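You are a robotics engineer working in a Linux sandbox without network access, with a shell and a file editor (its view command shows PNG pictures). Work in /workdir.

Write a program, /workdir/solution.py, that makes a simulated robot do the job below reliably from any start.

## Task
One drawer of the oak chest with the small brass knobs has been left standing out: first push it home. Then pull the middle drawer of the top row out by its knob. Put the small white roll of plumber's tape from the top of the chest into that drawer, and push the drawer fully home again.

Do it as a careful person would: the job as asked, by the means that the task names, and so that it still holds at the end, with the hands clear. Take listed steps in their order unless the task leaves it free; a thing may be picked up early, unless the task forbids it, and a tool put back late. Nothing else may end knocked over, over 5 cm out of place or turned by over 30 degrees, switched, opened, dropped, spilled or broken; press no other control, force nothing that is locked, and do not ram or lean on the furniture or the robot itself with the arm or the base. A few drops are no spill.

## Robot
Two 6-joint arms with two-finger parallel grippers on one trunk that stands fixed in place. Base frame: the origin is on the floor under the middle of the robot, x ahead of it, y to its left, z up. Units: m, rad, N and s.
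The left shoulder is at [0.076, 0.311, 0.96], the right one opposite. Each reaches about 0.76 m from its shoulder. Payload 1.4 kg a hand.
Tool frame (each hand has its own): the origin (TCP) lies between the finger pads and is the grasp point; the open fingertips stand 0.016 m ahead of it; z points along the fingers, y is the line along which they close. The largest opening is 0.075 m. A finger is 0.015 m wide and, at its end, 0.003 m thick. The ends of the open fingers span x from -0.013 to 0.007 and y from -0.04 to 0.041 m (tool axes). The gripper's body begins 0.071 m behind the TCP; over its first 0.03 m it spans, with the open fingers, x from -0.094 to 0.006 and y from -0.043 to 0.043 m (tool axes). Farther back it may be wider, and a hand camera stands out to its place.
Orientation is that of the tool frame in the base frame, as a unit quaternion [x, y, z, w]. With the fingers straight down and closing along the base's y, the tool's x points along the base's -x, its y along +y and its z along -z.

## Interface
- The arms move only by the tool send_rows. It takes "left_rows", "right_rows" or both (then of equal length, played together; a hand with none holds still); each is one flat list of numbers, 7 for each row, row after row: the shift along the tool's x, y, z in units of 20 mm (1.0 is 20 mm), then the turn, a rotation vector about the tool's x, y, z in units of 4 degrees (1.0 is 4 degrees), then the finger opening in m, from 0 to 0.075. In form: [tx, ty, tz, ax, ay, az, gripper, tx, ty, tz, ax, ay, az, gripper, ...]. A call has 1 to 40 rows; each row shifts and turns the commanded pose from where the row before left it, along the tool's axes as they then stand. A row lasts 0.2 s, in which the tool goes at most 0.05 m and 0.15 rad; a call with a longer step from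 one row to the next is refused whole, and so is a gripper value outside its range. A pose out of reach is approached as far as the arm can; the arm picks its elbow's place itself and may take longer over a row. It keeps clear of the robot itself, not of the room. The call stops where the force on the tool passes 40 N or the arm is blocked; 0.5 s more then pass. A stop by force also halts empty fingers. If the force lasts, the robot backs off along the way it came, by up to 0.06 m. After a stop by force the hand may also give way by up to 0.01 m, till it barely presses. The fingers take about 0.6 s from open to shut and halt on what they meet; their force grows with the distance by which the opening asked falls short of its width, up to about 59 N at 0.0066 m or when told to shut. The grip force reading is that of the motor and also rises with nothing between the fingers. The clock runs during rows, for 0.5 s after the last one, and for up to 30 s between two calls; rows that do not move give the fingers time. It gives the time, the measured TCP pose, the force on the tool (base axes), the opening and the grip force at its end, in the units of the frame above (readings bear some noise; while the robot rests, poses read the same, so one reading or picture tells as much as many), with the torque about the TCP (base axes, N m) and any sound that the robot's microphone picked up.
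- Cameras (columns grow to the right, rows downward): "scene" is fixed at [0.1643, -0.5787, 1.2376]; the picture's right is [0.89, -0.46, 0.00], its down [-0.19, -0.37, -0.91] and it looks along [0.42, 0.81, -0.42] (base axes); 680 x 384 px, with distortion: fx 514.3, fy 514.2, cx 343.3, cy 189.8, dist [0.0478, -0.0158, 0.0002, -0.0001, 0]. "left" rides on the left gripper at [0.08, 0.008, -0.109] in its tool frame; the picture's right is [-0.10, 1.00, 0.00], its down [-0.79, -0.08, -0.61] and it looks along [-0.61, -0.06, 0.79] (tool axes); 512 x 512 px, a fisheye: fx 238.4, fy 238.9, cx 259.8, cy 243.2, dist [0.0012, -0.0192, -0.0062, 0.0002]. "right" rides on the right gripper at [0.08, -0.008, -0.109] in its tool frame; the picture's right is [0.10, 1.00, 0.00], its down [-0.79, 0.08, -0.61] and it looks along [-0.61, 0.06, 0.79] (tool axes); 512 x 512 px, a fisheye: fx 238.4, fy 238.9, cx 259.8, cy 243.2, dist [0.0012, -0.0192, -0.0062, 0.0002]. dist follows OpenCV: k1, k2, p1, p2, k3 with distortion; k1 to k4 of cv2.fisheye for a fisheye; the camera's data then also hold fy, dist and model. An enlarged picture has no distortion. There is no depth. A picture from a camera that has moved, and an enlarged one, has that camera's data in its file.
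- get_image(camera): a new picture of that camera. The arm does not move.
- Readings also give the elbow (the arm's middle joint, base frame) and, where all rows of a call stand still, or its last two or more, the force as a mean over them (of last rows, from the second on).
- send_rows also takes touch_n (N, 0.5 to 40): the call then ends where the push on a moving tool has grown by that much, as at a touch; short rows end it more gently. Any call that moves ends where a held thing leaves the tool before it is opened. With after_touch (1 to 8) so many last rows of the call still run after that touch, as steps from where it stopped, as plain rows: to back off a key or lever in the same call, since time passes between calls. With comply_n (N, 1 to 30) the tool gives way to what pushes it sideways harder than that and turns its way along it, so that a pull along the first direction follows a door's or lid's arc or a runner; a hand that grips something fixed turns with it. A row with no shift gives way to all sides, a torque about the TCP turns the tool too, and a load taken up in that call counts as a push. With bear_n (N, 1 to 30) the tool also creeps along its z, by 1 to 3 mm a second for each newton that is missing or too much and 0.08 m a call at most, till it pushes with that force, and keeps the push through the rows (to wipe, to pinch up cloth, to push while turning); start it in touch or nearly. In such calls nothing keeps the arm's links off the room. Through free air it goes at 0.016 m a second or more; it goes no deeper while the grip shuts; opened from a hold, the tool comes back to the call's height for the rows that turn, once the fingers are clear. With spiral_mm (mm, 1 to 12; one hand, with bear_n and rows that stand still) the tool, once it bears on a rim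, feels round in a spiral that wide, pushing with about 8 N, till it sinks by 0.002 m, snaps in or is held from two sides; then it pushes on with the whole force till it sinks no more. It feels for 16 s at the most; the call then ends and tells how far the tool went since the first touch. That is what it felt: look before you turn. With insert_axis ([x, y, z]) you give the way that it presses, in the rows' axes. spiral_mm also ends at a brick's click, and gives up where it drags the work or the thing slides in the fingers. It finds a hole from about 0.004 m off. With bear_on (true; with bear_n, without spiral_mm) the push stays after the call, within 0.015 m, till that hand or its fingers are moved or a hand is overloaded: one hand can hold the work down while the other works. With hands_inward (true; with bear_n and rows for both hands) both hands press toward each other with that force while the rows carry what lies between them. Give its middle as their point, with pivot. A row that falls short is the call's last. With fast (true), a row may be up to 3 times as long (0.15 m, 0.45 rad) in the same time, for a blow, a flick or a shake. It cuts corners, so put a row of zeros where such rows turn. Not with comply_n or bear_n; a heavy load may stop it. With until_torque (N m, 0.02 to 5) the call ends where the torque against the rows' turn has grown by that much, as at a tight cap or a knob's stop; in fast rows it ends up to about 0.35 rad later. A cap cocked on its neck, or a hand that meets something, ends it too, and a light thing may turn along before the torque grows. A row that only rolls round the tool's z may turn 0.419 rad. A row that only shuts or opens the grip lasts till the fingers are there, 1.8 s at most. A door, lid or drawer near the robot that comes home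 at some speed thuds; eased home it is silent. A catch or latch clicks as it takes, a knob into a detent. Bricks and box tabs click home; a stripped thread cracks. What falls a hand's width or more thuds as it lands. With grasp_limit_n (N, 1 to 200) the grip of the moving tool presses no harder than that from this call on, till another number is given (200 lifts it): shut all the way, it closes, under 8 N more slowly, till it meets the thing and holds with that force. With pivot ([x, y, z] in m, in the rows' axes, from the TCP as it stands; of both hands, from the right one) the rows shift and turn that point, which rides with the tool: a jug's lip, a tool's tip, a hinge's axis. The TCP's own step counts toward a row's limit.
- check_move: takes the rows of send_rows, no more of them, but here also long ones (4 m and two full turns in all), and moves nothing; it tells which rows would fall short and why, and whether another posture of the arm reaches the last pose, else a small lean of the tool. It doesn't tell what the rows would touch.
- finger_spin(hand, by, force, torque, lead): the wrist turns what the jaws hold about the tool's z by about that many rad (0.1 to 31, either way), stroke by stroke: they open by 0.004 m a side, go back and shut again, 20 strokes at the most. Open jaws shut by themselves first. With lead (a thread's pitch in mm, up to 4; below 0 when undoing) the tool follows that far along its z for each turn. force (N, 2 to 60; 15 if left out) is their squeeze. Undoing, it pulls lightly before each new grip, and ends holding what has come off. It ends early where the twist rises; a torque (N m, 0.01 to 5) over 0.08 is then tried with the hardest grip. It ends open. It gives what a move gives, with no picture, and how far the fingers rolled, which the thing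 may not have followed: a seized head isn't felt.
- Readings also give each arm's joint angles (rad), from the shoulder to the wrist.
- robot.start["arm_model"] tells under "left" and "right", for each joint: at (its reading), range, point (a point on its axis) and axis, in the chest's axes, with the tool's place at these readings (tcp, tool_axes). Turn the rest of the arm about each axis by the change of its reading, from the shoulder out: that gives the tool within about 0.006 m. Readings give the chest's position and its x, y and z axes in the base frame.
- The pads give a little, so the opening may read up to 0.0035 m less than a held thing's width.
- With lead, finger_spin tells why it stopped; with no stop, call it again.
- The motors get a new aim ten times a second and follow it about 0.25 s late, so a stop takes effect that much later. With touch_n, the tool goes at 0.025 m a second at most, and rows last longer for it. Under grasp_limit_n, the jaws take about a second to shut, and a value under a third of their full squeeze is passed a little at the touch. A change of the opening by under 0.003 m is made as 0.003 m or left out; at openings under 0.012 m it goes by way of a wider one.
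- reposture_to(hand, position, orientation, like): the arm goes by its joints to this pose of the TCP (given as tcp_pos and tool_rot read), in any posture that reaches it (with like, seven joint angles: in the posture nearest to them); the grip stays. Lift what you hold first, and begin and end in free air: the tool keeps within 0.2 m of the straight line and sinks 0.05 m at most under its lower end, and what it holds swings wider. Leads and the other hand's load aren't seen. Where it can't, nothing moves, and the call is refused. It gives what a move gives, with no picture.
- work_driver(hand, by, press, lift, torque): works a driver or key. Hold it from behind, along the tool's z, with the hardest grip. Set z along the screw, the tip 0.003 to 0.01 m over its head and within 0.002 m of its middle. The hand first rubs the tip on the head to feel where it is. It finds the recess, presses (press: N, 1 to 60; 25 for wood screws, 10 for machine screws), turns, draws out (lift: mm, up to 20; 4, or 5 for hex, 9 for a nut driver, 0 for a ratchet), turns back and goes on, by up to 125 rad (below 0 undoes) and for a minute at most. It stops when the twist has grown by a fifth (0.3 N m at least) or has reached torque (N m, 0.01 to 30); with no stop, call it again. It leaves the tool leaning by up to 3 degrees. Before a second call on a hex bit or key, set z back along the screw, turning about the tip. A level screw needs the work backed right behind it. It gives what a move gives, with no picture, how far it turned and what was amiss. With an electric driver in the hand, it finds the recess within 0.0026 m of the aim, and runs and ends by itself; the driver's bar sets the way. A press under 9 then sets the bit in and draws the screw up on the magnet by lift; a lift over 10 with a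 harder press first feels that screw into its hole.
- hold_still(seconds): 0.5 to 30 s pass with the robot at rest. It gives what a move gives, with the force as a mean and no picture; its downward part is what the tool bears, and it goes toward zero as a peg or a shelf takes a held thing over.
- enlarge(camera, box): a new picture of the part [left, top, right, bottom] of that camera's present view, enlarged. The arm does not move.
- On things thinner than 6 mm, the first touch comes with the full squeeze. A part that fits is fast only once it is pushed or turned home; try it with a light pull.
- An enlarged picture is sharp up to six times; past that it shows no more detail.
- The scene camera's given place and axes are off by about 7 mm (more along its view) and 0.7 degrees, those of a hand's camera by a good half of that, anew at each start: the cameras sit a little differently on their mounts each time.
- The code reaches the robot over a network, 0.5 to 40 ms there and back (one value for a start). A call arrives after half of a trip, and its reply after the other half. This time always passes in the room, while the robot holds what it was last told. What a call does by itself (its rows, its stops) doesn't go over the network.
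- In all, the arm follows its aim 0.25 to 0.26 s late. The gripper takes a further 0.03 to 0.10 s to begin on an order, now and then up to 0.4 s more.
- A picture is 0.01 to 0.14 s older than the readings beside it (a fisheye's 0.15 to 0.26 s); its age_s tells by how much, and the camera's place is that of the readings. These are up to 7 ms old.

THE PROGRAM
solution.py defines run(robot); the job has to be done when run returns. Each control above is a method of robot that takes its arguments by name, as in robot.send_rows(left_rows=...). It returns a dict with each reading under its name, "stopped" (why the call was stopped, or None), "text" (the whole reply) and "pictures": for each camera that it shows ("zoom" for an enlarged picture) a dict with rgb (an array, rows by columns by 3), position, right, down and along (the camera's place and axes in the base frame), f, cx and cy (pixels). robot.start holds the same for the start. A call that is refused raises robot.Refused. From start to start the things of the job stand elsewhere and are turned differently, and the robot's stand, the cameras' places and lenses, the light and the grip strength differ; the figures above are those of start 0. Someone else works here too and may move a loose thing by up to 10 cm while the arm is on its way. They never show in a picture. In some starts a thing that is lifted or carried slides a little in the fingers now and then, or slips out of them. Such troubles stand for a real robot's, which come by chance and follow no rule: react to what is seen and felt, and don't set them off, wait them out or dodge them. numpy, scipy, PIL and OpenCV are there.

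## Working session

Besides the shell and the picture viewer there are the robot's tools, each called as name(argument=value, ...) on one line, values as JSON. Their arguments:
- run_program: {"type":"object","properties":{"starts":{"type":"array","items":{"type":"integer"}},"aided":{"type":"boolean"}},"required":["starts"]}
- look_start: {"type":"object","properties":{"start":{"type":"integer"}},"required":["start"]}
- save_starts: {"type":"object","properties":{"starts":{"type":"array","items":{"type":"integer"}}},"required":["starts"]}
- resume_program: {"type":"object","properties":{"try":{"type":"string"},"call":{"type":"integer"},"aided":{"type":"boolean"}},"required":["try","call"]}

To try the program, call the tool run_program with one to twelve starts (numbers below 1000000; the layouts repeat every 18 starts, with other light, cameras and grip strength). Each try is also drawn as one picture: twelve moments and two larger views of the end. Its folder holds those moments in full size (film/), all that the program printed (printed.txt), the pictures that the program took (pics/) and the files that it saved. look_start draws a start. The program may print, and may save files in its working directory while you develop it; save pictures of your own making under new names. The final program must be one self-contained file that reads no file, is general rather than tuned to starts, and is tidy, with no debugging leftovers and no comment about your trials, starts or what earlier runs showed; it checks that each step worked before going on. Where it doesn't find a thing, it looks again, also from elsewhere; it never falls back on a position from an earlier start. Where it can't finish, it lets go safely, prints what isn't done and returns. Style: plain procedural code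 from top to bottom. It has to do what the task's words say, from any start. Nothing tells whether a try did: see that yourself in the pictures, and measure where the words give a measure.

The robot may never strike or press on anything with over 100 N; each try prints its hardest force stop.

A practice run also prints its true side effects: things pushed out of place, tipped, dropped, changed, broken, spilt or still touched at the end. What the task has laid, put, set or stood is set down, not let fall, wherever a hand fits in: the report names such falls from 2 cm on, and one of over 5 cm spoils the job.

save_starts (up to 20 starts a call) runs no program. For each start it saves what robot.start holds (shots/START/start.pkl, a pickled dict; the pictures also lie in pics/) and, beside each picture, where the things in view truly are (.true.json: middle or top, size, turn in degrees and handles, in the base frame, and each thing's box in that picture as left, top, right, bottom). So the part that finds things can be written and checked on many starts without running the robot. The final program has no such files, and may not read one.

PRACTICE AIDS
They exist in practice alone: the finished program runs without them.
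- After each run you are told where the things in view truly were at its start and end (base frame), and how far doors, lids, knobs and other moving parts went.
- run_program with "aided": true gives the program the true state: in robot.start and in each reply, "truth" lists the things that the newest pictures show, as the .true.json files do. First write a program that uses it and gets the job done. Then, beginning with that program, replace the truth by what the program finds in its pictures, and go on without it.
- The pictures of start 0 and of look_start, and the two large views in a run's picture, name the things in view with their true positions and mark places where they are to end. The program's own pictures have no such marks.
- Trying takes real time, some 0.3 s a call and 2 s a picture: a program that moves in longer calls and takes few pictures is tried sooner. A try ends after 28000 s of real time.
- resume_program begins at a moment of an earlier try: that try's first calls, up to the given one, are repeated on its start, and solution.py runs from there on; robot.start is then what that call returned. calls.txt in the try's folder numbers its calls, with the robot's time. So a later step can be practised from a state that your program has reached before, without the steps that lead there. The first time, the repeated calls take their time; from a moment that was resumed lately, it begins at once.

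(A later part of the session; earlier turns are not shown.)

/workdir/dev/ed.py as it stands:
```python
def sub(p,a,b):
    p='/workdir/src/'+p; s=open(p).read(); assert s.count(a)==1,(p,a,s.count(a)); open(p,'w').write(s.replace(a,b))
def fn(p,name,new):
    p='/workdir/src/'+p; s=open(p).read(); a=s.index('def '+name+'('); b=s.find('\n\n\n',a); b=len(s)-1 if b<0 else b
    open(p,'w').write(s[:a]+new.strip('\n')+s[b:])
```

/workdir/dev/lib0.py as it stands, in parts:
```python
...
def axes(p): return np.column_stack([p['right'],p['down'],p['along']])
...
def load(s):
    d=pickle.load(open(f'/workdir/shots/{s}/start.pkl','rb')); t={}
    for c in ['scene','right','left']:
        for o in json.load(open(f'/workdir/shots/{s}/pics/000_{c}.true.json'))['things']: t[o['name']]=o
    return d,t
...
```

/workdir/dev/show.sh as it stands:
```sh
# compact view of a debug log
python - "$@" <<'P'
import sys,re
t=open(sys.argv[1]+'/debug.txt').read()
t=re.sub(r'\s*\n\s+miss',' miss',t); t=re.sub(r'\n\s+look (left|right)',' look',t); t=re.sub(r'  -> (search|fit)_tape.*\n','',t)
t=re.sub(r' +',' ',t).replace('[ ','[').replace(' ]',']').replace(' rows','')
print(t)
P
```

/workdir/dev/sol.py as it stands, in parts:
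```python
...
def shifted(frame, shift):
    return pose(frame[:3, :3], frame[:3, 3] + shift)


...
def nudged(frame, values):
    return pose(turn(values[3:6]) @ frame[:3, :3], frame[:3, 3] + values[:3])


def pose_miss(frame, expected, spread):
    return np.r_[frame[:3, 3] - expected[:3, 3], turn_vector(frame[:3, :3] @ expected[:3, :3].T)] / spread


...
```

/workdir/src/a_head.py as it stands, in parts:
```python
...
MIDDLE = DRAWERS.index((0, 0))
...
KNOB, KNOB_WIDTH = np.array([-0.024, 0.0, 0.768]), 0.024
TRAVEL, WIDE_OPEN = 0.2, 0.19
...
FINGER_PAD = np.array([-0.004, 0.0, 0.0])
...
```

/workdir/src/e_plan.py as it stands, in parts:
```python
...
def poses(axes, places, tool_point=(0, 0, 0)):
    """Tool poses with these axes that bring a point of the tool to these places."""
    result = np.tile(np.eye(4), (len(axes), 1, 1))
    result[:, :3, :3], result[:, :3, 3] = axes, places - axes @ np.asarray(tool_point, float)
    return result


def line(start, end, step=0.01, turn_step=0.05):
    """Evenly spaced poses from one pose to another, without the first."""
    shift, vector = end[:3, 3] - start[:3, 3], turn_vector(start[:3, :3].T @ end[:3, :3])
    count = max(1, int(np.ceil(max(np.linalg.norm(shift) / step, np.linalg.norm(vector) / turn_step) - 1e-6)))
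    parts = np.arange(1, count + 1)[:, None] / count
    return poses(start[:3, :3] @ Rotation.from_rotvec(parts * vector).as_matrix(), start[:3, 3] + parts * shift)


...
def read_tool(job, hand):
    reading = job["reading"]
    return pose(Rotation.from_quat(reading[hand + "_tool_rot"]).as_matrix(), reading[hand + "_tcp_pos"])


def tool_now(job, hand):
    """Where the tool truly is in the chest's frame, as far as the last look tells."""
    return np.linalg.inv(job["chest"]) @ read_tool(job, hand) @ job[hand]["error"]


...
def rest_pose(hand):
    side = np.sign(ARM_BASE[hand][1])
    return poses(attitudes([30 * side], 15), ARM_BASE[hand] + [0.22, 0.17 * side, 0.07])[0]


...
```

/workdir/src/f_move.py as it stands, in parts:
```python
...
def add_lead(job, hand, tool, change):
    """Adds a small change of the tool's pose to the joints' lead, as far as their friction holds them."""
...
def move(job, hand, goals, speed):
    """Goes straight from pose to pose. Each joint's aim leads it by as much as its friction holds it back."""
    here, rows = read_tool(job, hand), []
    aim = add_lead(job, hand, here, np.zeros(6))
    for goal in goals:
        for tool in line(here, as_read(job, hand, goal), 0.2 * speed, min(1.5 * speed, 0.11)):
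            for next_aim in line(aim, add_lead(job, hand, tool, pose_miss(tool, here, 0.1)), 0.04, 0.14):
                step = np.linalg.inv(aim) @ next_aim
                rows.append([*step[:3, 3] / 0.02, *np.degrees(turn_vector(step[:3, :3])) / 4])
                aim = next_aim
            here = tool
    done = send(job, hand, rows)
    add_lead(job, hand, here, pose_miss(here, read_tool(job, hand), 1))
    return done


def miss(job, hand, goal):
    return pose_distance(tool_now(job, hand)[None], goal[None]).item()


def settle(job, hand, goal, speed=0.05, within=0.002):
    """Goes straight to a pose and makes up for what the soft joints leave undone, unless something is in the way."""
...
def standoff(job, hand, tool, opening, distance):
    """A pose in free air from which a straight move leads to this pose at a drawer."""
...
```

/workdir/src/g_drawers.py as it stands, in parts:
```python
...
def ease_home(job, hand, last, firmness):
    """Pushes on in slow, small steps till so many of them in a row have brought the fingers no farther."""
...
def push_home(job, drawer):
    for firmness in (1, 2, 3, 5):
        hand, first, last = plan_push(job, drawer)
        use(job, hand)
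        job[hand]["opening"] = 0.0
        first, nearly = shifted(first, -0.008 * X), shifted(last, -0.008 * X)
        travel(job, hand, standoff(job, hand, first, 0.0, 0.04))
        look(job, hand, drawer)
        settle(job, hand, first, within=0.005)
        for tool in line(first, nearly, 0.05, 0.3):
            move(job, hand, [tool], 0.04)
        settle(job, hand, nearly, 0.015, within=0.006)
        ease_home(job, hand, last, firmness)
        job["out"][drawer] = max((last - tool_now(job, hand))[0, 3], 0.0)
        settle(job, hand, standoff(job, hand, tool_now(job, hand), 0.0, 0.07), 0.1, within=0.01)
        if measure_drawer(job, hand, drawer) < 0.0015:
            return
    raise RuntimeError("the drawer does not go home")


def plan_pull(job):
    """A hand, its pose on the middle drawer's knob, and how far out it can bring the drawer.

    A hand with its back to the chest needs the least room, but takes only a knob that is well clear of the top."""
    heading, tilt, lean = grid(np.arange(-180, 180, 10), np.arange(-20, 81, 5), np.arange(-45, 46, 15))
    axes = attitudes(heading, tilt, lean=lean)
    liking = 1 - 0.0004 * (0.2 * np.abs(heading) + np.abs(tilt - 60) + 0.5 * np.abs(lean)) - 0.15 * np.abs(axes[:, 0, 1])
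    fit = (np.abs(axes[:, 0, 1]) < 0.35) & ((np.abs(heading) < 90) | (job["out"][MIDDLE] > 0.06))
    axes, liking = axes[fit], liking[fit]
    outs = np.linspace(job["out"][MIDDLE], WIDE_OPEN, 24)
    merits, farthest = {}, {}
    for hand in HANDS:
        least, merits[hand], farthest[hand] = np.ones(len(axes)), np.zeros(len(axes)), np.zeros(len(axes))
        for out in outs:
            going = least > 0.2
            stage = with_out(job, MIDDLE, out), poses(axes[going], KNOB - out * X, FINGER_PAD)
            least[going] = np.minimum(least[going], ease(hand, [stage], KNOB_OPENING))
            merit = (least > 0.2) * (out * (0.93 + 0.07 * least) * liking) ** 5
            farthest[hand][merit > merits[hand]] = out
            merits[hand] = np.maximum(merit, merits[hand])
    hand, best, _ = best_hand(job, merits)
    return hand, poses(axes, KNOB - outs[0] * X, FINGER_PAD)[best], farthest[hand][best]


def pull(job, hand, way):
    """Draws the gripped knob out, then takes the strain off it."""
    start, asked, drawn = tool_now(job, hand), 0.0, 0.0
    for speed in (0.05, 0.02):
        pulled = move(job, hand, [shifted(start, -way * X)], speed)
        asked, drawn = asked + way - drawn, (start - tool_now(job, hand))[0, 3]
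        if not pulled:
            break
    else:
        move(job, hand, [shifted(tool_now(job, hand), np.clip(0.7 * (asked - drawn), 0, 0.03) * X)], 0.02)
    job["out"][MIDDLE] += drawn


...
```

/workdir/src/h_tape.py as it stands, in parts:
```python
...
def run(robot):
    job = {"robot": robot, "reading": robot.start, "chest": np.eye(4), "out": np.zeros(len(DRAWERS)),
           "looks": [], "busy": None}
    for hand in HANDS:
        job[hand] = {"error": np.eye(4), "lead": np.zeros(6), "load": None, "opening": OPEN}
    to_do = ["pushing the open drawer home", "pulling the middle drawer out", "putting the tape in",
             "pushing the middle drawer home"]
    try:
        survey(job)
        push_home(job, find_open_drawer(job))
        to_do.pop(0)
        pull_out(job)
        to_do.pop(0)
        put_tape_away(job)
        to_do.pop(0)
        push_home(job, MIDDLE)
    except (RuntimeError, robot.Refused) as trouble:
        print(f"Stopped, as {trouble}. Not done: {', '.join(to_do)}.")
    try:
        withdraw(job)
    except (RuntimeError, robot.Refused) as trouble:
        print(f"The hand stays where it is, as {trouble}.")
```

```bash
cd /workdir && cat runs/013*/printed.txt; sh dev/show.sh runs/013_start1 | sed 's/ F\[[^]]*\]//; s/elb [-0-9.]* //; s/hand out of reach, approached as far as the arm can//' | cut -c1-230
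```

```text
start cou 0.0 TAPE [103. 165. 866.] tilt 0
 #1 get_image cou 0.0 TAPE [103. 165. 866.] tilt 0 look labels 14 used [-0.3 -0. 0.1 -0. -0. -0.]
 -> find_open_drawer 0
== push_home 0
 -> plan_push right <[-132.1 144.9 804.8] h45 t70 r-0> <[-12.1 144.9 804.8] h45 t70 r-0>
== travel right <[-150.4 144.9 843.5] h45 t70 r-0>
 #2 5.7 r 15 <[-153.4 143. 840.3] h45 t69 r-0> w0.0 miss [-2.9 -1.9 -3.2 -0.7 0.6 -0.] slack 0.42
 #3 6.8 r 1 <[-150.1 145.5 843.9] h45 t70 r0> w0.0 miss [0.3 0.6 0.5 0.1 -0. -0.2] slack 0.43
 #4 get_image cou 0.0 TAPE [103. 165. 866.] tilt 0 look labels 2 used [-2.4 -3.4 -3.4 -0.5 0.6 0.2]
 #5 8.7 r 4 <[-140.6 145.4 805.9] h45 t70 r0> w0.0 miss [-0.5 0.5 1.1 0. -0. 0.2] slack 0.27
 #6 10.9 r 6 <[-125.8 152.9 794.8] h50 t68 r2> w0.0 miss [-25.7 8. -10. -0.1 3. 5.4] slack 0.34
 #7 13.6 r 9 <[-81.6 152.8 793.6] h49 t67 r2> w0.0 miss [-21.6 7.9 -11.3 -0.7 3.8 4.5] slack 0.46
 #8 16.2 r 8 <[-32.3 143.5 796.6] h47 t68 r1> w0.0 miss [-12.2 -1.4 -8.2 -0.6 2.4 1.8] slack 0.51
 #9 18.1 r 5 <[-23.1 141.2 798.1] h46 t68 r0> w0.0 miss [-3. -3.7 -6.7 -1.1 1.2 0.6] slack 0.51
 #10 19.7 r 3 <[-19.2 139.5 800.2] h44 t69 r-1> w0.0 miss [0.9 -5.4 -4.6 -1.3 0.5 -0.6] slack 0.51
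 #11 21.2 r 3 <[-18.9 139.7 800.5] h44 t69 r-1> w0.0 miss [1.2 -5.2 -4.3 -1.2 0.2 -0.9] slack 0.50
 #12 24.0 r 9 <[-12.7 139.1 800.5] h44 t69 r-0> w0.0 miss [0.2 -5.8 -4.3 -0.6 0.4 -0.9] slack 0.51
 #13 26.9 r 10 <[-8.5 138.8 801.2] h45 t69 r0> w0.0 miss [-1.8 -6.1 -3.6 -0.4 0.4 -0.2] slack 0.51
 #14 29.9 r 10 <[-8.1 141. 800.1] h46 t69 r0> w0.0 miss [-5.6 -3.9 -4.7 -0.9 0.9 0.5] slack 0.54
 #15 31.7 r 4 <[-19.3 139.1 844.4] h36 t80 r-3> w0.0 miss [58.8 -1.8 44.3 4.9 -10.9 -8.9] slack 0.26
 #16 33.4 r 4 <[-75.3 140.2 802.3] h45 t70 r-1> w0.0 miss [2.8 -0.8 2.2 0.2 -1.1 -0.8] slack 0.37
 #17 get_image cou 0.0 TAPE [103. 165. 866.] tilt 0 look labels 3 used [-0.1 -2.4 -1.3 -0.3 0. 0.3]
 -> measure_drawer 0.0000
== pull_out 
 -> plan_pull right <[-25.6 -1.5 764.7] h20 t61 r-15> 0.0991
== travel right <[-77.5 -31.5 764.7] h20 t61 r-15>
 #18 36.3 r 6 <[-76.8 -30.9 764.6] h20 t61 r-16> w49.6 miss [0.7 0.6 -0. -0.9 0.4 0.3] slack 0.34
 #19 get_image cou 0.0 TAPE [103. 165. 866.] tilt 0 look labels 10 used [1.1 2.4 1.5 0.3 -0. 0.7]
 #20 38.3 r 3 <[-49.7 -15.2 764.7] h20 t62 r-15> w49.6 miss [1.9 1.3 0.1 0.4 -0.6 -0.1] slack 0.38
 #21 39.9 r 3 <[-27.6 -4.5 760.5] h20 t60 r-16> w49.6 miss [-2. -2.9 -4.1 -1. 0.7 -0.] slack 0.51
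 #22 41.0 r 1 <[-28.1 -2.3 761.3] h20 t60 r-15> w49.6 miss [-2.5 -0.7 -3.4 -0.5 0.6 0.1] slack 0.50
 #23 42.1 r 1 <[-27.3 -3.1 761.6] h20 t60 r-15> w49.6 miss [-1.7 -1.5 -3.1 -0.5 0.6 -0.] slack 0.50
 #24 43.3 r 1 <[-27.1 -3.1 762.] h20 t60 r-15> w49.6 miss [-1.5 -1.5 -2.7 -0.4 0.6 0.] slack 0.51
 #25 get_image cou -0.0 TAPE [103. 165. 866.] tilt 0 look labels 6 used [-0.5 0.9 0.3 -0. 0.1 0.4]
 #26 44.9 r 1 <[-27.7 -1.8 762.5] h20 t61 r-15> w49.6 miss [-2.1 -0.2 -2.1 -0.2 0.6 0.3] slack 0.50
 #27 46.0 r 1 <[-27. -2.6 762.8] h20 t61 r-15> w49.3 miss [-1.4 -1.1 -1.8 -0.3 0.6 0.1] slack 0.50
 #28 47.2 r 1 <[-27.3 -2.2 762.8] h20 t61 r-15> w49.3 miss [-1.7 -0.6 -1.8 -0.3 0.6 0.2] slack 0.50
 #29 48.3 r 1 <[-27.6 -1.7 763.1] h20 t61 r-15> w49.6 miss [-2. -0.1 -1.5 -0.4 0.2 -0.2] slack 0.50
 #30 50.1 r 3 <[-24.4 -1.1 767.2] h19 t62 r-15> w23.0 
 #31 53.1 r 10 <[-114.2 0.6 767.8] h19 t63 r-15> w23.0 miss [9.3 1.7 0.6 0.7 -1.1 0.3] slack 0.30
 #32 54.6 r 3 <[-124.8 0.4 767.7] h19 t62 r-15> w23.0 miss [-1.3 1.5 0.4 0.3 -0.1 -0.2] slack 0.29
 #33 56.0 r 2 <[-123.2 -1.2 767.6] h19 t62 r-15> w23.0 miss [-4. -1.6 -0.1 -0.1 -0. -0.3] slack 0.29
 #34 57.7 r 3 <[-126.3 3.9 766.6] h20 t62 r-14> w49.9 
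 #35 59.9 r 6 <[-124.5 -0.5 830.] h19 t63 r-15> w50.2 miss [1.8 -4.4 3.4 -0. -0.7 -0.8] slack 0.28
 #36 get_image cou 0.0983 TAPE [103.7 165. 866.] tilt 0 look labels 6 used [-0. -0.5 -0.2 -0. -0.1 0.3]
 -> measure_drawer 0.0985
 -> plan_pull left <[-118.5 0. 768.] h-180 t15 r-15> 0.1462
== travel right <[-176.7 -370. 1032.5] h-30 t15 r-1>
 #37 65.1 r 17 <[-185.2 -371. 1026.6] h-32 t15 r1> w50.2 miss [-8.5 -1. -5.9 1.6 -1.2 -1.9] slack 0.28
 #38 66.5 r 2 <[-176.3 -371. 1034.4] h-30 t15 r-1> w50.2 miss [0.4 -1. 1.9 -0.1 -0.1 -0.1] slack 0.26
== travel left <[-160.9 0. 810.4] h-180 t15 r-15>
 #39 73.3 l 29 <[-166.4 -2. 808.2] h-180 t15 r-15> w49.9 miss [-5.5 -2. -2.3 -0.5 1.6 0.5] slack 0.14
 #40 74.5 l 1 <[-160.5 0.9 806.5] h180 t15 r-15> w49.9 miss [0.4 0.9 -4. 0.1 0.2 -0.2] slack 0.13
 #41 get_image cou 0.0983 TAPE [103.7 165. 866.] tilt 0 look labels 0 UNUSED [0. 0. 0. 0. 0. 0.]
 #42 76.8 l 5 <[-148.2 -1. 768.7] h180 t15 r-15> w49.9 miss [0.3 -1. 0.7 -0.1 -0.1 -0.1] slack 0.11
 #43 78.4 l 3 <[-118. -0.6 768.9] h-180 t14 r-14> w49.9 miss [0.4 -0.6 0.9 -0.7 -0.2 -0.] slack 0.05
 #44 get_image cou 0.0983 TAPE [103.7 165. 866.] tilt 0 look labels 0 UNUSED [0. 0. 0. 0. 0. 0.]
 #45 80.4 l 3 <[-117.7 -3.3 767.7] h180 t14 r-14> w22.4 
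 #46 82.3 l 5 <[-136.9 -6.8 769.1] h180 t13 r-12> w22.4 miss [28.5 -3.6 1.4 -1.6 -4. -0.8] slack 0.10
 #47 84.9 l 8 <[-158. -6.2 768.9] h-180 t14 r-14> w22.4 miss [7.5 -2.9 1.2 -0.6 -2.3 0.1] slack 0.14
 #48 87.2 l 7 <[-155.7 -4. 767.5] h-180 t14 r-14> w22.4 miss [-22.8 2.2 -1.3 0.9 2.7 0.7] slack 0.13
 #49 89.0 l 3 <[-162.5 1.4 767.1] h-180 t16 r-16> w50.6 
 #50 91.2 l 6 <[-182.4 4.3 821.6] h180 t17 r-17> w50.6 miss [-4.4 2.9 -3.5 1.4 1.2 0.3] slack 0.05
 #51 get_image cou 0.1332 TAPE [103.8 165. 866.] tilt 0 look labels 0 UNUSED [0. 0. 0. 0. 0. 0.]
== travel left <[-249.2 -5.7 964.8] h-0 t30 r0>
 #52 98.7 l 30 <[-259.4 -2.4 968.3] h1 t27 r1> w50.6 miss [-10.2 3.3 3.6 1. 2.8 0.6] slack 0.21
 #53 100.0 l 2 <[-249.7 -7.3 967.2] h0 t30 r-1> w50.6 miss [-0.5 -1.6 2.4 -0.8 0.1 0.2] slack 0.28
 #54 get_image cou 0.1332 TAPE [103.8 165. 866.] tilt 0 look labels 12 used [6.8 2.7 -4.6 1.9 -1.6 0.1]
 -> measure_drawer 0.1327
 -> plan_pull left <[-152.7 0. 767.7] h-180 t5 r0> 0.1501
== travel left <[-182.7 0. 819.6] h-180 t5 r0>
 #55 107.5 l 29 <[-181.8 11.5 828.1] h-179 t6 r-4> w50.6 miss [1. 11.5 8.5 4. -0.2 1.1] slack 0.13
 #56 108.9 l 2 <[-181.3 1. 820.9] h-180 t5 r-0> w50.6 miss [1.4 1. 1.3 0.3 -0.1 0.3] slack 0.12
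 #57 get_image cou 0.1332 TAPE [103.8 165. 866.] tilt 0 look labels 0 UNUSED [0. 0. 0. 0. 0. 0.]
 #58 111.0 l 4 <[-167.8 0.1 795.2] h180 t5 r0> w50.6 miss [-0.1 0.1 1.6 -0.3 -0.1 -0.1] slack 0.08
 #59 112.8 l 4 <[-152.1 -1.2 767.6] h-180 t5 r1> w50.6 miss [0.7 -1.2 -0. -0.6 -0.4 0.1] slack 0.05
 #60 get_image cou 0.1332 TAPE [103.8 165. 866.] tilt 0 look labels 0 UNUSED [0. 0. 0. 0. 0. 0.]
 #61 114.6 l 3 <[-151.5 -2.1 767.3] h180 t5 r1> w23.4 
 #62 116.0 l 2 <[-155.5 -4.1 768.3] h180 t3 r1> w23.4 miss [13.4 -2. 1. -0.5 -2.2 0.] slack 0.07
 #63 117.8 l 4 <[-156.5 -4. 768.3] h180 t3 r1> w23.4 miss [12.4 -1.9 1. -0.5 -2.5 0.] slack 0.08
 #64 119.7 l 5 <[-154.6 -3. 767.1] h-180 t4 r1> w23.4 miss [-16.2 1.1 -1.2 0.6 2. 0.3] slack 0.07
 #65 121.5 l 3 <[-156.8 -4.5 766.8] h-180 t6 r1> w50.6 
 #66 123.6 l 6 <[-174.7 -0.7 822.4] h-180 t6 r-0> w50.6 miss [-2.3 3.8 -2.4 1.6 0.9 0.] slack 0.09
 #67 get_image cou 0.1333 TAPE [103.7 165. 866.] tilt 0 look labels 0 UNUSED [0. 0. 0. 0. 0. 0.]
== travel left <[-248.1 -5.7 964.8] h-0 t30 r0>
 #68 130.8 l 30 <[-249.9 6.1 967.5] h1 t29 r4> w50.6 miss [-1.9 11.8 2.7 3.6 0.7 0.6] slack 0.19
 #69 132.2 l 2 <[-247.9 -7.4 965.7] h0 t30 r-0> w50.6 miss [0.2 -1.7 0.9 -0.2 -0.2 0.] slack 0.28
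 #70 get_image cou 0.1333 TAPE [103.7 165. 866.] tilt 0 look labels 12 used [0.9 0.6 -0.3 0.1 -0.1 0.2]
 -> measure_drawer 0.1329
 -> plan_pull left <[-152.9 0. 767.7] h-180 t5 r0> 0.1503
== travel left <[-182.9 0. 819.6] h-180 t5 r0>
 #71 139.7 l 29 <[-183.2 14.7 825.5] h-179 t6 r-4> w50.6 miss [-0.3 14.7 5.9 4.4 -0.2 0.9] slack 0.13
 #72 141.1 l 2 <[-182.6 1.5 817.3] h-180 t5 r-0> w50.6 miss [0.3 1.5 -2.3 0.3 -0.1 0.2] slack 0.12
 #73 get_image cou 0.1333 TAPE [103.7 165. 866.] tilt 0 look labels 0 UNUSED [0. 0. 0. 0. 0. 0.]
 #74 142.8 l 3 <[-168.4 -1.1 796.3] h180 t5 r0> w50.6 miss [-0.5 -1.1 2.7 -0.4 0.2 -0.1] slack 0.08
 #75 144.6 l 4 <[-152.7 -1.6 767.5] h180 t5 r0> w50.6 miss [0.2 -1.6 -0.1 -0.4 -0.2 -0.2] slack 0.05
 #76 get_image cou 0.1333 TAPE [103.7 165. 866.] tilt 0 look labels 0 UNUSED [0. 0. 0. 0. 0. 0.]
 #77 146.5 l 3 <[-151.9 -1.3 767.6] h180 t5 r0> w23.4 
 #78 147.8 l 2 <[-155.7 -3.1 768.3] h180 t2 r1> w23.4 miss [13.6 -1.7 0.6 -0.5 -2.6 -0.] slack 0.07
 #79 149.6 l 4 <[-156.8 -2.7 768.5] h180 t2 r1> w23.4 miss [12.5 -1.3 0.9 -0.5 -2.7 -0.] slack 0.07
 #80 151.6 l 5 <[-155.2 -2. 767.4] h180 t5 r1> w23.4 miss [-16.7 0.7 -1.1 0.2 2.4 0.] slack 0.06
 #81 153.3 l 3 <[-160.1 -1.2 766.6] h-180 t6 r1> w50.6 
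 #82 155.5 l 6 <[-176.3 0.5 821.2] h180 t7 r-1> w50.6 miss [-0.6 1.7 -3.3 1.3 0.5 -0.2] slack 0.09
 #83 get_image cou 0.1334 TAPE [103.6 165. 866.] tilt 0 look labels 0 UNUSED [0. 0. 0. 0. 0. 0.]
== travel left <[-248.1 -5.7 964.8] h-0 t30 r0>
 #84 162.6 l 30 <[-247.4 6.2 970.3] h1 t30 r4> w50.6 miss [0.7 11.9 5.6 3.7 0.6 1.] slack 0.17
 #85 164.0 l 2 <[-248.7 -4.2 965.1] h0 t30 r0> w50.6 miss [-0.6 1.5 0.3 0.3 -0.2 0.1] slack 0.28
 #86 get_image cou 0.1334 TAPE [103.6 165. 866.] tilt 0 look labels 12 used [0.3 0.1 -0.1 0. -0.1 0.]
 -> measure_drawer 0.1331
== put_tape_away 
 #87 get_image cou 0.1334 TAPE [103.6 165. 866.] tilt 0 look labels 13 used [0.1 0. -0. 0. -0. 0.]
== travel left <[1.7 37. 1008.5] h-20 t35 r-0>
 #88 168.0 l 9 <[-3.9 39. 1007.2] h-20 t33 r-2> w74.9 miss [-5.7 2. -1.3 -1. 2.5 -0.4] slack 0.16
 #89 169.1 l 1 <[1.5 36.3 1008.5] h-20 t35 r-1> w74.9 miss [-0.2 -0.7 -0. -0.4 0.5 -0.1] slack 0.15
 #90 get_image cou 0.1334 TAPE [103.6 165. 866.] tilt 0 look labels 2 used [0.1 -1.4 1.7 -0.1 -0.3 -0.1]
 -> find_tape [100. 161. 860.]
 -> plan_release <[-39.1 -18.7 768.4] h10 t41 r-10> 0.2611
 -> plan_release <[-40. -38. 766.] h0 t41 r-10> 0.2468
 -> plan_grasp left <[98.7 161. 878.4] h-0 t28 r0>
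== take_tape left <[98.7 161. 878.4] h-0 t28 r0> [100. 161. 860.]
== travel left <[28.7 161. 938.4] h-0 t28 r0>
 #91 173.8 l 5 <[30.5 158.9 936.8] h0 t28 r1> w74.9 miss [1.8 -2.1 -1.6 0.6 0.1 0.1] slack 0.40
 #92 get_image cou 0.1334 TAPE [103.6 165. 866.] tilt 0 look labels 4 used [-1.1 -1.6 3.7 -0.2 -0.3 -0.2]
 #93 enlarge cou 0.1334 TAPE [103.6 165. 866.] tilt 0
 -> sight_tape [104.2 165.3 859.4]
 #94 176.8 l 8 <[93.2 167.6 908.7] h0 t29 r0> w74.9 miss [0.3 2.3 0.9 0.1 -0.6 0.4] slack 0.27
 #95 get_image cou 0.1334 TAPE [103.6 165. 866.] tilt 0 look labels 1 used [0.4 -1.4 0.9 -0. -0.1 -0.]
 #96 enlarge cou 0.1334 TAPE [103.6 165. 866.] tilt 0
 -> sight_tape [105.5 165.3 854.8]
 #97 178.8 l 4 <[106.2 163.8 892.6] h-0 t28 r-0> w74.9 miss [2.1 -1.5 -0.6 -0.1 -0.1 -0.3] slack 0.24
 #98 180.0 l 1 <[105.3 165.6 891.7] h0 t28 r0> w74.9 miss [1.1 0.3 -1.5 0.1 0.2 0.] slack 0.24
 #99 181.7 l 4 <[102.1 165.9 872.3] h0 t28 r0> w74.9 miss [-2.1 0.6 -0.9 0.2 0.4 0.1] slack 0.28
 #100 182.9 l 1 <[107.7 163.9 877.2] h-0 t29 r-0> w74.9 miss [3.6 -1.4 4. -0.4 -0.8 -0.2] slack 0.28
 #101 184.1 l 1 <[103.1 165.2 871.3] h0 t28 r0> w74.9 miss [-1.1 -0.1 -1.9 0.2 0.2 0.1] slack 0.28
 #102 185.2 l 1 <[103.3 166.5 874.7] h0 t28 r0> w74.9 miss [-0.8 1.2 1.5 0.1 0.3 0.1] slack 0.28
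 #103 188.0 l 3 <[103.8 166.1 872.6] h-0 t28 r-0> w50.9 
 #104 189.8 l 4 <[104. 164.9 910.8] h0 t28 r0> w50.9 miss [-0.1 -0.4 2.5 0.3 0.1 0.3] slack 0.20
 -> take_tape True
== set_into_drawer left
 -> plan_release <[-39.5 -18.1 767.7] h10 t41 r-10> 0.2367
== travel left <[-39.5 -18.1 926.7] h10 t41 r-10> 0.0800
 #105 194.9 l 15 <[-37.1 -12.5 929.3] h10 t42 r-9> w50.9 miss [2.4 5.6 2.6 1.2 -1.3 0.2] slack 0.33
 #106 196.1 l 1 <[-38.9 -17.6 927.4] h10 t41 r-10> w50.9 miss [0.6 0.5 0.7 0.1 -0.2 0.4] slack 0.32
 #107 197.8 l 4 <[-38.9 -18.1 889.8] h10 t41 r-10> w50.9 miss [0.6 0. 0.8 -0.1 0.1 -0.1] slack 0.38
 #108 199.6 l 4 <[-41.2 -18.8 849.1] h10 t41 r-10> w50.9 miss [-1.7 -0.7 -2.1 0.2 0.3 -0.] slack 0.43
 #109 201.4 l 4 <[-40.7 -15.8 809.2] h10 t41 r-10> w50.9 miss [-1.2 2.3 -4.3 0.4 0.2 0.1] slack 0.46
 #110 202.5 l 1 <[-39.6 -18.3 813.5] h10 t41 r-10> w50.9 miss [-0.1 -0.1 0. -0.1 0.1 -0.1] slack 0.46
 #111 204.3 l 4 <[-41.5 -17. 772.4] h10 t41 r-10> w50.9 miss [-2. 1.1 -3.3 0.4 0.2 -0.] slack 0.48
 #112 205.5 l 1 <[-37.9 -20. 776.9] h10 t41 r-10> w50.9 miss [1.6 -1.8 1.2 -0.4 -0.2 0.1] slack 0.47
 #113 207.0 l 3 <[-38.5 -19.3 764.2] h10 t41 r-10> w50.9 miss [-0.6 0.7 -2.6 -0. -0.1 0.1] slack 0.48
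 #114 208.6 l 3 <[-38.2 -19.8 756.4] h10 t41 r-10> w50.9 miss [-0.4 0.1 2.1 0.1 0.2 -0.3] slack 0.48
 #115 210.1 l 3 <[-39.3 -20.9 755.8] h10 t41 r-10> w50.9 miss [-1.4 -0.9 9.4 0. 0.1 -0.4] slack 0.48
== let_go left 0.0600
 #116 211.9 l 3 <[-39.3 -21.8 755.3] h10 t41 r-11> w59.8 
 #117 213.4 l 3 <[-41.1 -18.6 769.2] h10 t41 r-10> w59.8 miss [-1.8 3.2 -19. 0.6 0.6 0.2] slack 0.47
 #118 215.4 l 5 <[-37.7 -22.6 823.] h10 t42 r-11> w59.8 miss [1.5 -0.8 1.8 -0.2 -0.3 0.1] slack 0.45
 #119 217.0 l 3 <[-38.6 -22.5 855.3] h9 t41 r-11> w59.8 miss [0.7 -0.7 1.2 -0.6 -0.1 -0.1] slack 0.43
 #120 218.5 l 3 <[-38.9 -23. 893.4] h10 t41 r-11> w59.8 miss [0.4 -1.2 6.4 -0.3 -0.2 0.3] slack 0.38
 #121 220.1 l 3 <[-36.7 -23.6 925.1] h10 t41 r-11> w59.8 miss [2.6 -1.8 5.1 -0.5 -0.2 0.3] slack 0.32
 #122 get_image cou 0.1333 TAPE [-31.3 -20. 742.] tilt 0 look labels 3 used [-0.1 0.9 0.1 0.3 -0.2 -0.2]
 -> find_tape [-30.1 -21. 736.]
== push_home 1
 -> plan_push right <[-145. 48.1 807.8] h45 t60 r0> <[-11.9 48.1 807.8] h45 t60 r0>
== travel left <[-173.3 577.2 1021.7] h27 t15 r3>
 #123 226.0 l 21 <[-172.9 566.4 1024.4] h28 t13 r0> w74.9 miss [0.4 -10.8 2.7 -3.4 0.8 1.3] slack 0.26
 #124 227.3 l 2 <[-174.3 576.8 1022.1] h27 t15 r2> w74.9 miss [-1. -0.4 0.5 -0.9 -0.1 0.1] slack 0.31
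== travel right <[-153. 48.1 847.8] h45 t60 r0>
 #125 231.6 r 16 <[-156.6 44.3 850.7] h45 t60 r-0> w0.0 miss [-3.6 -3.8 2.8 -0.3 -0.2 0.2] slack 0.22
 #126 232.8 r 1 <[-154.5 47.3 845.7] h45 t60 r0> w0.0 miss [-1.5 -0.8 -2.1 -0.2 0.2 0.4] slack 0.23
 #127 get_image cou 0.1333 TAPE [-31.3 -20. 742.] tilt 0 look labels 3 used [-0.9 -1.1 -0.1 -0.2 0. 0.1]
 #128 234.9 r 4 <[-154. 48.2 806.6] h45 t60 r-0> w0.0 miss [-1. 0.1 -1.2 -0.1 -0.1 0.1] slack 0.21
 #129 237.1 r 6 <[-136. 52.6 793.7] h49 t56 r4> w0.0 miss [-27.3 4.5 -14.1 -0.2 5.1 4.5] slack 0.32
 #130 240.0 r 10 <[-85.9 49.2 794.5] h47 t56 r3> w0.0 miss [-21.7 1.1 -13.3 -0.9 4.9 2.6] slack 0.48
 #131 242.8 r 9 <[-30.1 40.5 802.5] h45 t57 r1> w0.0 miss [-10.2 -7.6 -5.3 -1.1 2.8 -0.1] slack 0.64
 #132 244.8 r 5 <[-19.3 41.1 802.9] h44 t59 r-0> w0.0 miss [0.6 -6.9 -4.9 -1.3 0.7 -1.] slack 0.66
 #133 246.3 r 3 <[-18.5 41.6 804.4] h44 t59 r-1> w0.0 miss [1.4 -6.4 -3.4 -1.2 0.3 -0.9] slack 0.66
 #134 249.3 r 10 <[-11. 42.9 807.] h44 t60 r-1> w0.0 ['heard: thud'] miss [1.5 -5.2 -0.8 -0.6 -0.3 -1.] slack 0.68
 #135 251.8 r 8 <[-10.2 44.1 806.5] h45 t59 r1> w0.0 miss [-5.3 -3.9 -1.3 -0.2 1. -0.] slack 0.70
 #136 253.6 r 4 <[-30.3 53.5 842.3] h41 t70 r-5> w0.0 miss [49.9 9.4 35.8 3.6 -12. -3.4] slack 0.45
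 #137 255.4 r 4 <[-76.9 42.3 809.4] h44 t60 r0> w0.0 miss [3.4 -1.8 2.9 0.2 -1. -0.8] slack 0.43
 #138 get_image cou -0.0 TAPE [104. -20. 742.] tilt 0 look labels 6 used [0.3 -1.4 0.2 -0.1 0. -0.1]
 -> measure_drawer 0.0000
== travel right <[-175.9 -367.9 1032.3] h-31 t14 r-1>
 #139 260.2 r 17 <[-177. -368.4 1028.1] h-30 t14 r-0> w0.0 miss [-1. -0.5 -4.3 0.4 0. 0.3] slack 0.27
```

View /workdir/runs/013_start1/film.png

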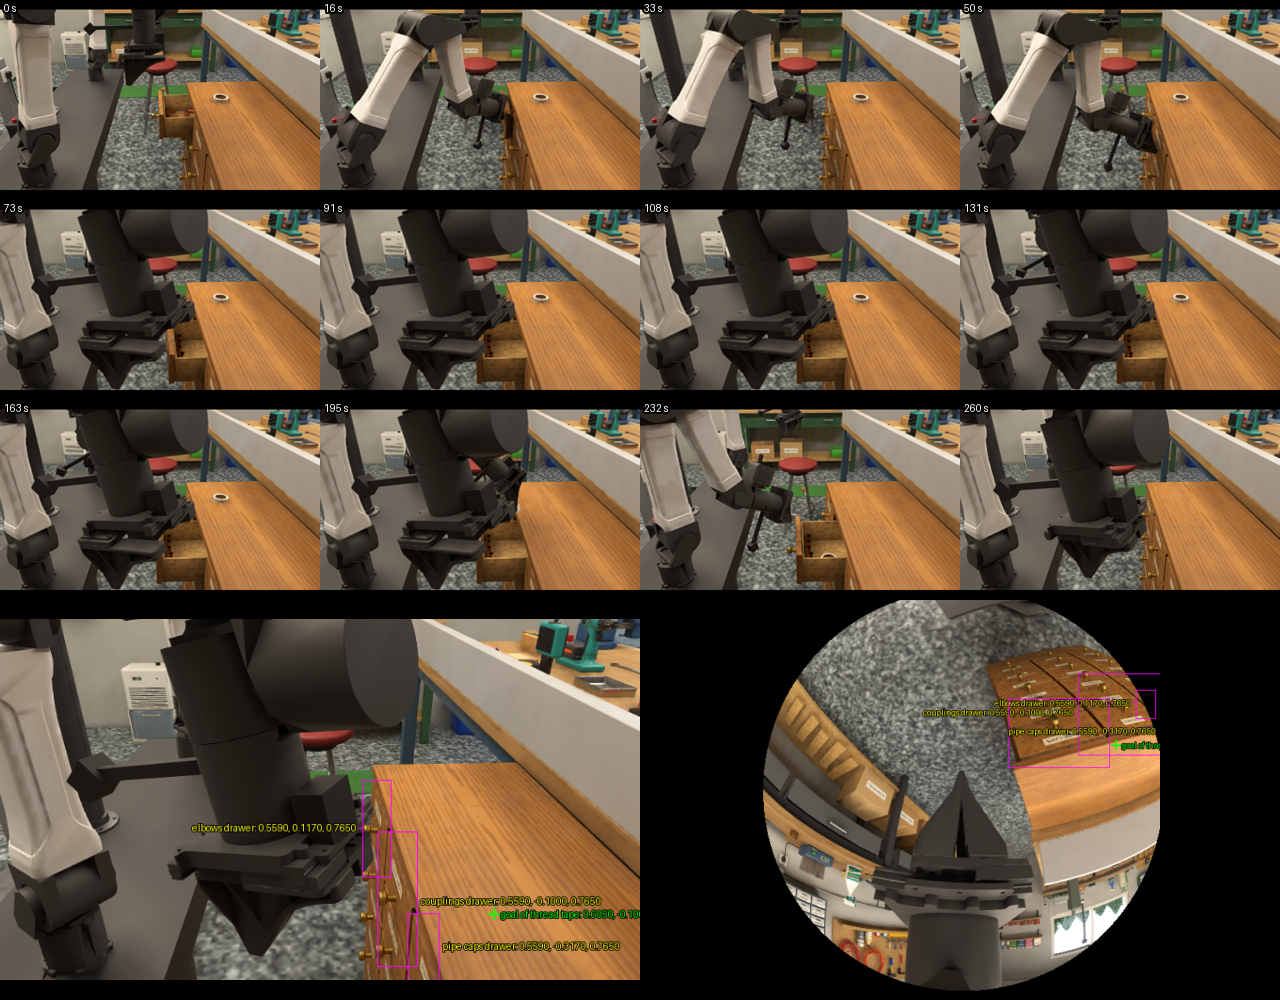

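```bash
cd /workdir/dev && python - <<'EOF'
from ed import *
sub('f_move.py','''    add_lead(job, hand, here, pose_miss(here, read_tool(job, hand), 1))
    return done
''','''    add_lead(job, hand, here, pose_miss(here, read_tool(job, hand), 1))
    job[hand]["strain"] = job[hand]["strain"] + done * pose_miss(goals[-1], tool_now(job, hand), 1)
    return done


def relax(job, hand):
    """Takes back what the moves have fallen short by since the strain was last set to zero."""
    move(job, hand, [nudged(tool_now(job, hand), -0.9 * job[hand]["strain"])], 0.04)
''')
sub('h_tape.py','"lead": np.zeros(6), ','"lead": np.zeros(6), "strain": np.zeros(6), ')
sub('e_plan.py','0.17 * side','0.13 * side')
sub('g_drawers.py','''        for tool in line(first, nearly, 0.05, 0.3):
            move(job, hand, [tool], 0.04)
        settle(job, hand, nearly, 0.015, within=0.006)
        ease_home(job, hand, last, firmness)
''','''        job[hand]["strain"] = np.zeros(6)
        for tool in line(first, nearly, 0.05, 0.3):
            move(job, hand, [tool], 0.04)
        move(job, hand, [nearly], 0.015)
        ease_home(job, hand, last, firmness)
''')
sub('g_drawers.py','''0.0)
        settle(job, hand, standoff(job, hand, tool_now(job, hand), 0.0, 0.07)''','''0.0)
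        relax(job, hand)
        settle(job, hand, standoff(job, hand, tool_now(job, hand), 0.0, 0.07)''')
fn('g_drawers.py','pull','''
def pull(job, hand, way):
    """Draws the gripped knob out, then takes the strain off it."""
    start, job[hand]["strain"] = tool_now(job, hand), np.zeros(6)
    for speed in (0.05, 0.02, 0.02, 0.02, 0.02):
        pulled = move(job, hand, [shifted(start, -(way + 0.003) * X)], speed)
        drawn = (start - tool_now(job, hand))[0, 3]
        if drawn > way or not pulled:
            break
    job["out"][MIDDLE] += drawn
    relax(job, hand)
''')
sub('g_drawers.py','''    outs = np.linspace(job["out"][MIDDLE], WIDE_OPEN, 24)
''','''    places = KNOB - np.outer(0.012 * np.abs(axes[:, 0, 1]), X)
    outs = np.linspace(job["out"][MIDDLE], WIDE_OPEN, 24)
''')
sub('g_drawers.py','poses(axes[going], KNOB - out * X, FINGER_PAD)','poses(axes[going], places[going] - out * X, FINGER_PAD)')
sub('g_drawers.py','poses(axes, KNOB - outs[0] * X, FINGER_PAD)','poses(axes, places - outs[0] * X, FINGER_PAD)')
EOF
sh dbg.sh; cd ..; for s in 10 7 6 0 12; do echo == $s; sh dev/show.sh runs/013_start$s | grep -E "heard|reach|plan_|sight_|measure|stop|block" | cut -c1-200; done; python - <<'EOF'
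import pickle
for s in range(18):
    d=pickle.load(open(f'/workdir/shots/{s}/start.pkl','rb')); print(s,[round(x,2) for x in d['pictures']['scene']['position']],end='; ')
EOF
```

```text
== 10
 -> plan_push right <[-137.1 157. 784.8] h-0 t70 r0> <[-17.1 157. 784.8] h-0 t70 r0>
 #11 24.3 r 7 <[-15.5 158.5 783.8] h0 t70 r-0> w0.0 F[-10.7 -6. 3.6] ['heard: thud'] miss [-2. 1.5 -1.1 -0.4 0.3 0.2] slack 0.37
 -> measure_drawer 0.0000
 -> plan_pull left <[-25.6 1.5 764.7] h-20 t61 r15> 0.1487
 -> measure_drawer 0.1447
 -> plan_pull left <[-164.9 0.4 769.] h-170 t21 r-15> 0.1900
 -> measure_drawer 0.1812
 -> plan_release <[-54. -23.9 767.9] h80 t36 r-10> 0.7657
 -> plan_grasp right <[154. -77.1 877.4] h10 t44 r-0>
 -> sight_tape [166.3 -80. 857.7]
 -> sight_tape [168.6 -83. 856.7]
 -> plan_release <[-54.2 -22.3 767.4] h80 t36 r-10> 0.7542
 -> plan_push right <[-193.3 47.9 804.8] h45 t70 r-0> <[-12.1 47.9 804.8] h45 t70 r-0>
 -> measure_drawer 0.0001
== 7
 -> plan_push left <[-134.8 285.5 784.8] h-30 t70 r0> <[-14.8 285.5 784.8] h-30 t70 r0>
 #9 20.2 l 10 <[-162. 288. 838.2] h-33 t57 r4> w0.0 F[0.6 3.1 -0.8] ["left hand out of reach, approached as far as the arm can: row 9 (row 9: the arm would meet the robot's body; short by 0.012 m and 
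 -> measure_drawer 0.0000
 -> plan_pull left <[-26. 0. 764.5] h-0 t60 r0> 0.1900
 -> measure_drawer 0.1866
 -> plan_release <[-65.5 4.8 768.8] h-80 t35 r0> 0.7382
 -> plan_grasp left <[173.7 -70.3 876.6] h-20 t50 r0>
 -> sight_tape [185.6 -73.3 860.7]
 -> sight_tape [186.2 -75.6 862.4]
 -> plan_release <[-64.5 4.6 767.8] h-80 t35 r0> 0.7010
 -> plan_push left <[-203.5 -60. 787.8] h-0 t60 r0> <[-16.9 -60. 787.8] h-0 t60 r0>
 #91 158.3 l 6 <[-15.3 -59.6 788.6] h-0 t60 r1> w0.0 F[-12.3 -7.2 2.] ['heard: thud'] miss [-3.5 0.4 0.8 0.8 -0.2 -0.3] slack 0.56
 -> measure_drawer 0.0000
== 6
 -> plan_push right <[-138.1 157. 784.8] h-0 t70 r0> <[-17.1 157. 784.8] h-0 t70 r0>
 -> measure_drawer 0.0000
 -> plan_pull right <[-25.9 -0.7 764.5] h20 t60 r0> 0.1900
 -> measure_drawer 0.1889
 -> plan_grasp None None
 -> plan_drag right <[196.2 -43.8 872.5] h120 t58 r-58> [-151.7 -66.8 0.]
 -> sight_tape [213.1 -36.2 862.2]
 -> sight_tape [215.7 -43.6 864.3]
 -> plan_release <[-66.9 -23.7 763.5] h90 t35 r0> 0.8893
 -> plan_grasp right <[71.7 -103.8 877.9] h10 t38 r0>
 -> sight_tape [72.6 -104.7 859.7]
 -> sight_tape [73.7 -106.7 859.3]
 -> plan_release <[-67. -22.5 762.5] h90 t35 r0> 0.9316
 -> plan_push right <[-205.4 -55.6 804.8] h-15 t70 r-0> <[-16.5 -55.6 804.8] h-15 t70 r-0>
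 -> measure_drawer 0.0000
== 0
 -> plan_push right <[-136.5 152.6 784.8] h15 t70 r0> <[-16.5 152.6 784.8] h15 t70 r0>
 #16 31.7 r 8 <[-10.8 149.8 781.2] h14 t69 r-1> w0.0 F[-15.1 -4.4 3.1] ['heard: thud'] miss [-1.2 -2.8 -3.6 -0.7 0.5 -0.5] slack 0.19
 -> measure_drawer 0.0000
 -> plan_pull right <[-26. 0. 764.5] h-0 t60 r0> 0.1900
 -> measure_drawer 0.1897
 -> plan_grasp None None
 -> plan_drag right <[26.3 11. 875.4] h-90 t42 r42> [13.9 -145.5 0.]
 -> sight_tape [38.1 11.3 860.9]
 -> sight_tape [40.8 9.9 861.5]
 -> plan_release <[-63.3 -23.9 769.8] h70 t36 r-10> 0.6435
 -> plan_grasp right <[50.4 -119.3 876.6] h10 t50 r0>
 -> sight_tape [57.7 -120. 859.]
 -> sight_tape [58.7 -120.3 858.]
 -> plan_release <[-62.7 -22.3 769.] h60 t36 r-10> 0.6004
 -> plan_push right <[-206.8 -60. 784.8] h-0 t70 r0> <[-17.1 -60. 784.8] h-0 t70 r0>
 #102 174.6 r 9 <[-15.7 -60.3 778.7] h-0 t69 r-0> w0.0 F[-12. -1.8 1.5] ['heard: thud'] miss [-1.8 -0.3 -6.1 -0.3 0.8 -0.1] slack 0.59
 -> measure_drawer 0.0000
== 12
 -> plan_push left <[-137.1 157. 784.8] h-0 t70 r0> <[-17.1 157. 784.8] h-0 t70 r0>
 #16 35.0 l 7 <[-12.4 157.3 783.1] h0 t70 r0> w0.0 F[-17.4 1.7 3.6] ['heard: thud'] miss [-2.5 0.3 -1.7 0.3 0. 0.3] slack 0.71
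 -> measure_drawer 0.0000
 -> plan_pull left <[-26. 0. 764.5] h-0 t60 r0> 0.1900
 -> measure_drawer 0.1876
 -> plan_grasp None None
 -> plan_drag left <[98.9 132.8 876.6] h99 t40 r-38> [-68.5 -7. 0.]
 -> sight_tape [110.2 131.6 860.5]
 -> sight_tape [105.7 134.4 869.]
 -> plan_release <[-60.4 4.3 769.1] h-80 t36 r10> 0.7147
 -> plan_grasp left <[50.8 134. 876.9] h-0 t48 r0>
 -> sight_tape [57.6 135.7 858.7]
 -> sight_tape [58.9 135.4 857.7]
 -> plan_release <[-60.4 21.4 769.7] h-70 t36 r10> 0.7136
 -> plan_push left <[-204.6 -60. 784.8] h-0 t70 r0> <[-17.1 -60. 784.8] h-0 t70 r0>
 -> measure_drawer 0.0000
0 [np.float64(0.16), np.float64(-0.58), np.float64(1.24)]; 1 [np.float64(0.31), np.float64(-0.72), np.float64(1.25)]; 2 [np.float64(0.36), np.float64(0.93), np.float64(1.26)]; 3 [np.float64(0.83), np.float64(0.87), np.float64(1.1)]; 4 [np.float64(0.26), np.float64(-0.65), np.float64(1.24)]; 5 [np.float64(-0.04), np.float64(-0.63), np.float64(1.04)]; 6 [np.float64(0.2), np.float64(-1.07), np.float64(1.15)]; 7 [np.float64(-0.1), np.float64(0.96), np.float64(1.24)]; 8 [np.float64(0.63), np.float64(-0.69), np.float64(1.21)]; 9 [np.float64(0.01), np.float64(-0.67), np.float64(1.18)]; 10 [np.float64(0.07), np.float64(0.71), np.float64(1.18)]; 11 [np.float64(0.59), np.float64(0.74), np.float64(1.12)]; 12 [np.float64(0.15), np.float64(0.63), np.float64(1.21)]; 13 [np.float64(0.24), np.float64(-0.66), np.float64(1.19)]; 14 [np.float64(0.39), np.float64(0.74), np.float64(1.09)]; 15 [np.float64(0.27), np.float64(-0.13), np.float64(1.67)]; 16 [np.float64(0.34), np.float64(-0.24), np.float64(1.68)]; 17 [np.float64(0.48), np.float64(0.82), np.float64(1.16)]; 
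```

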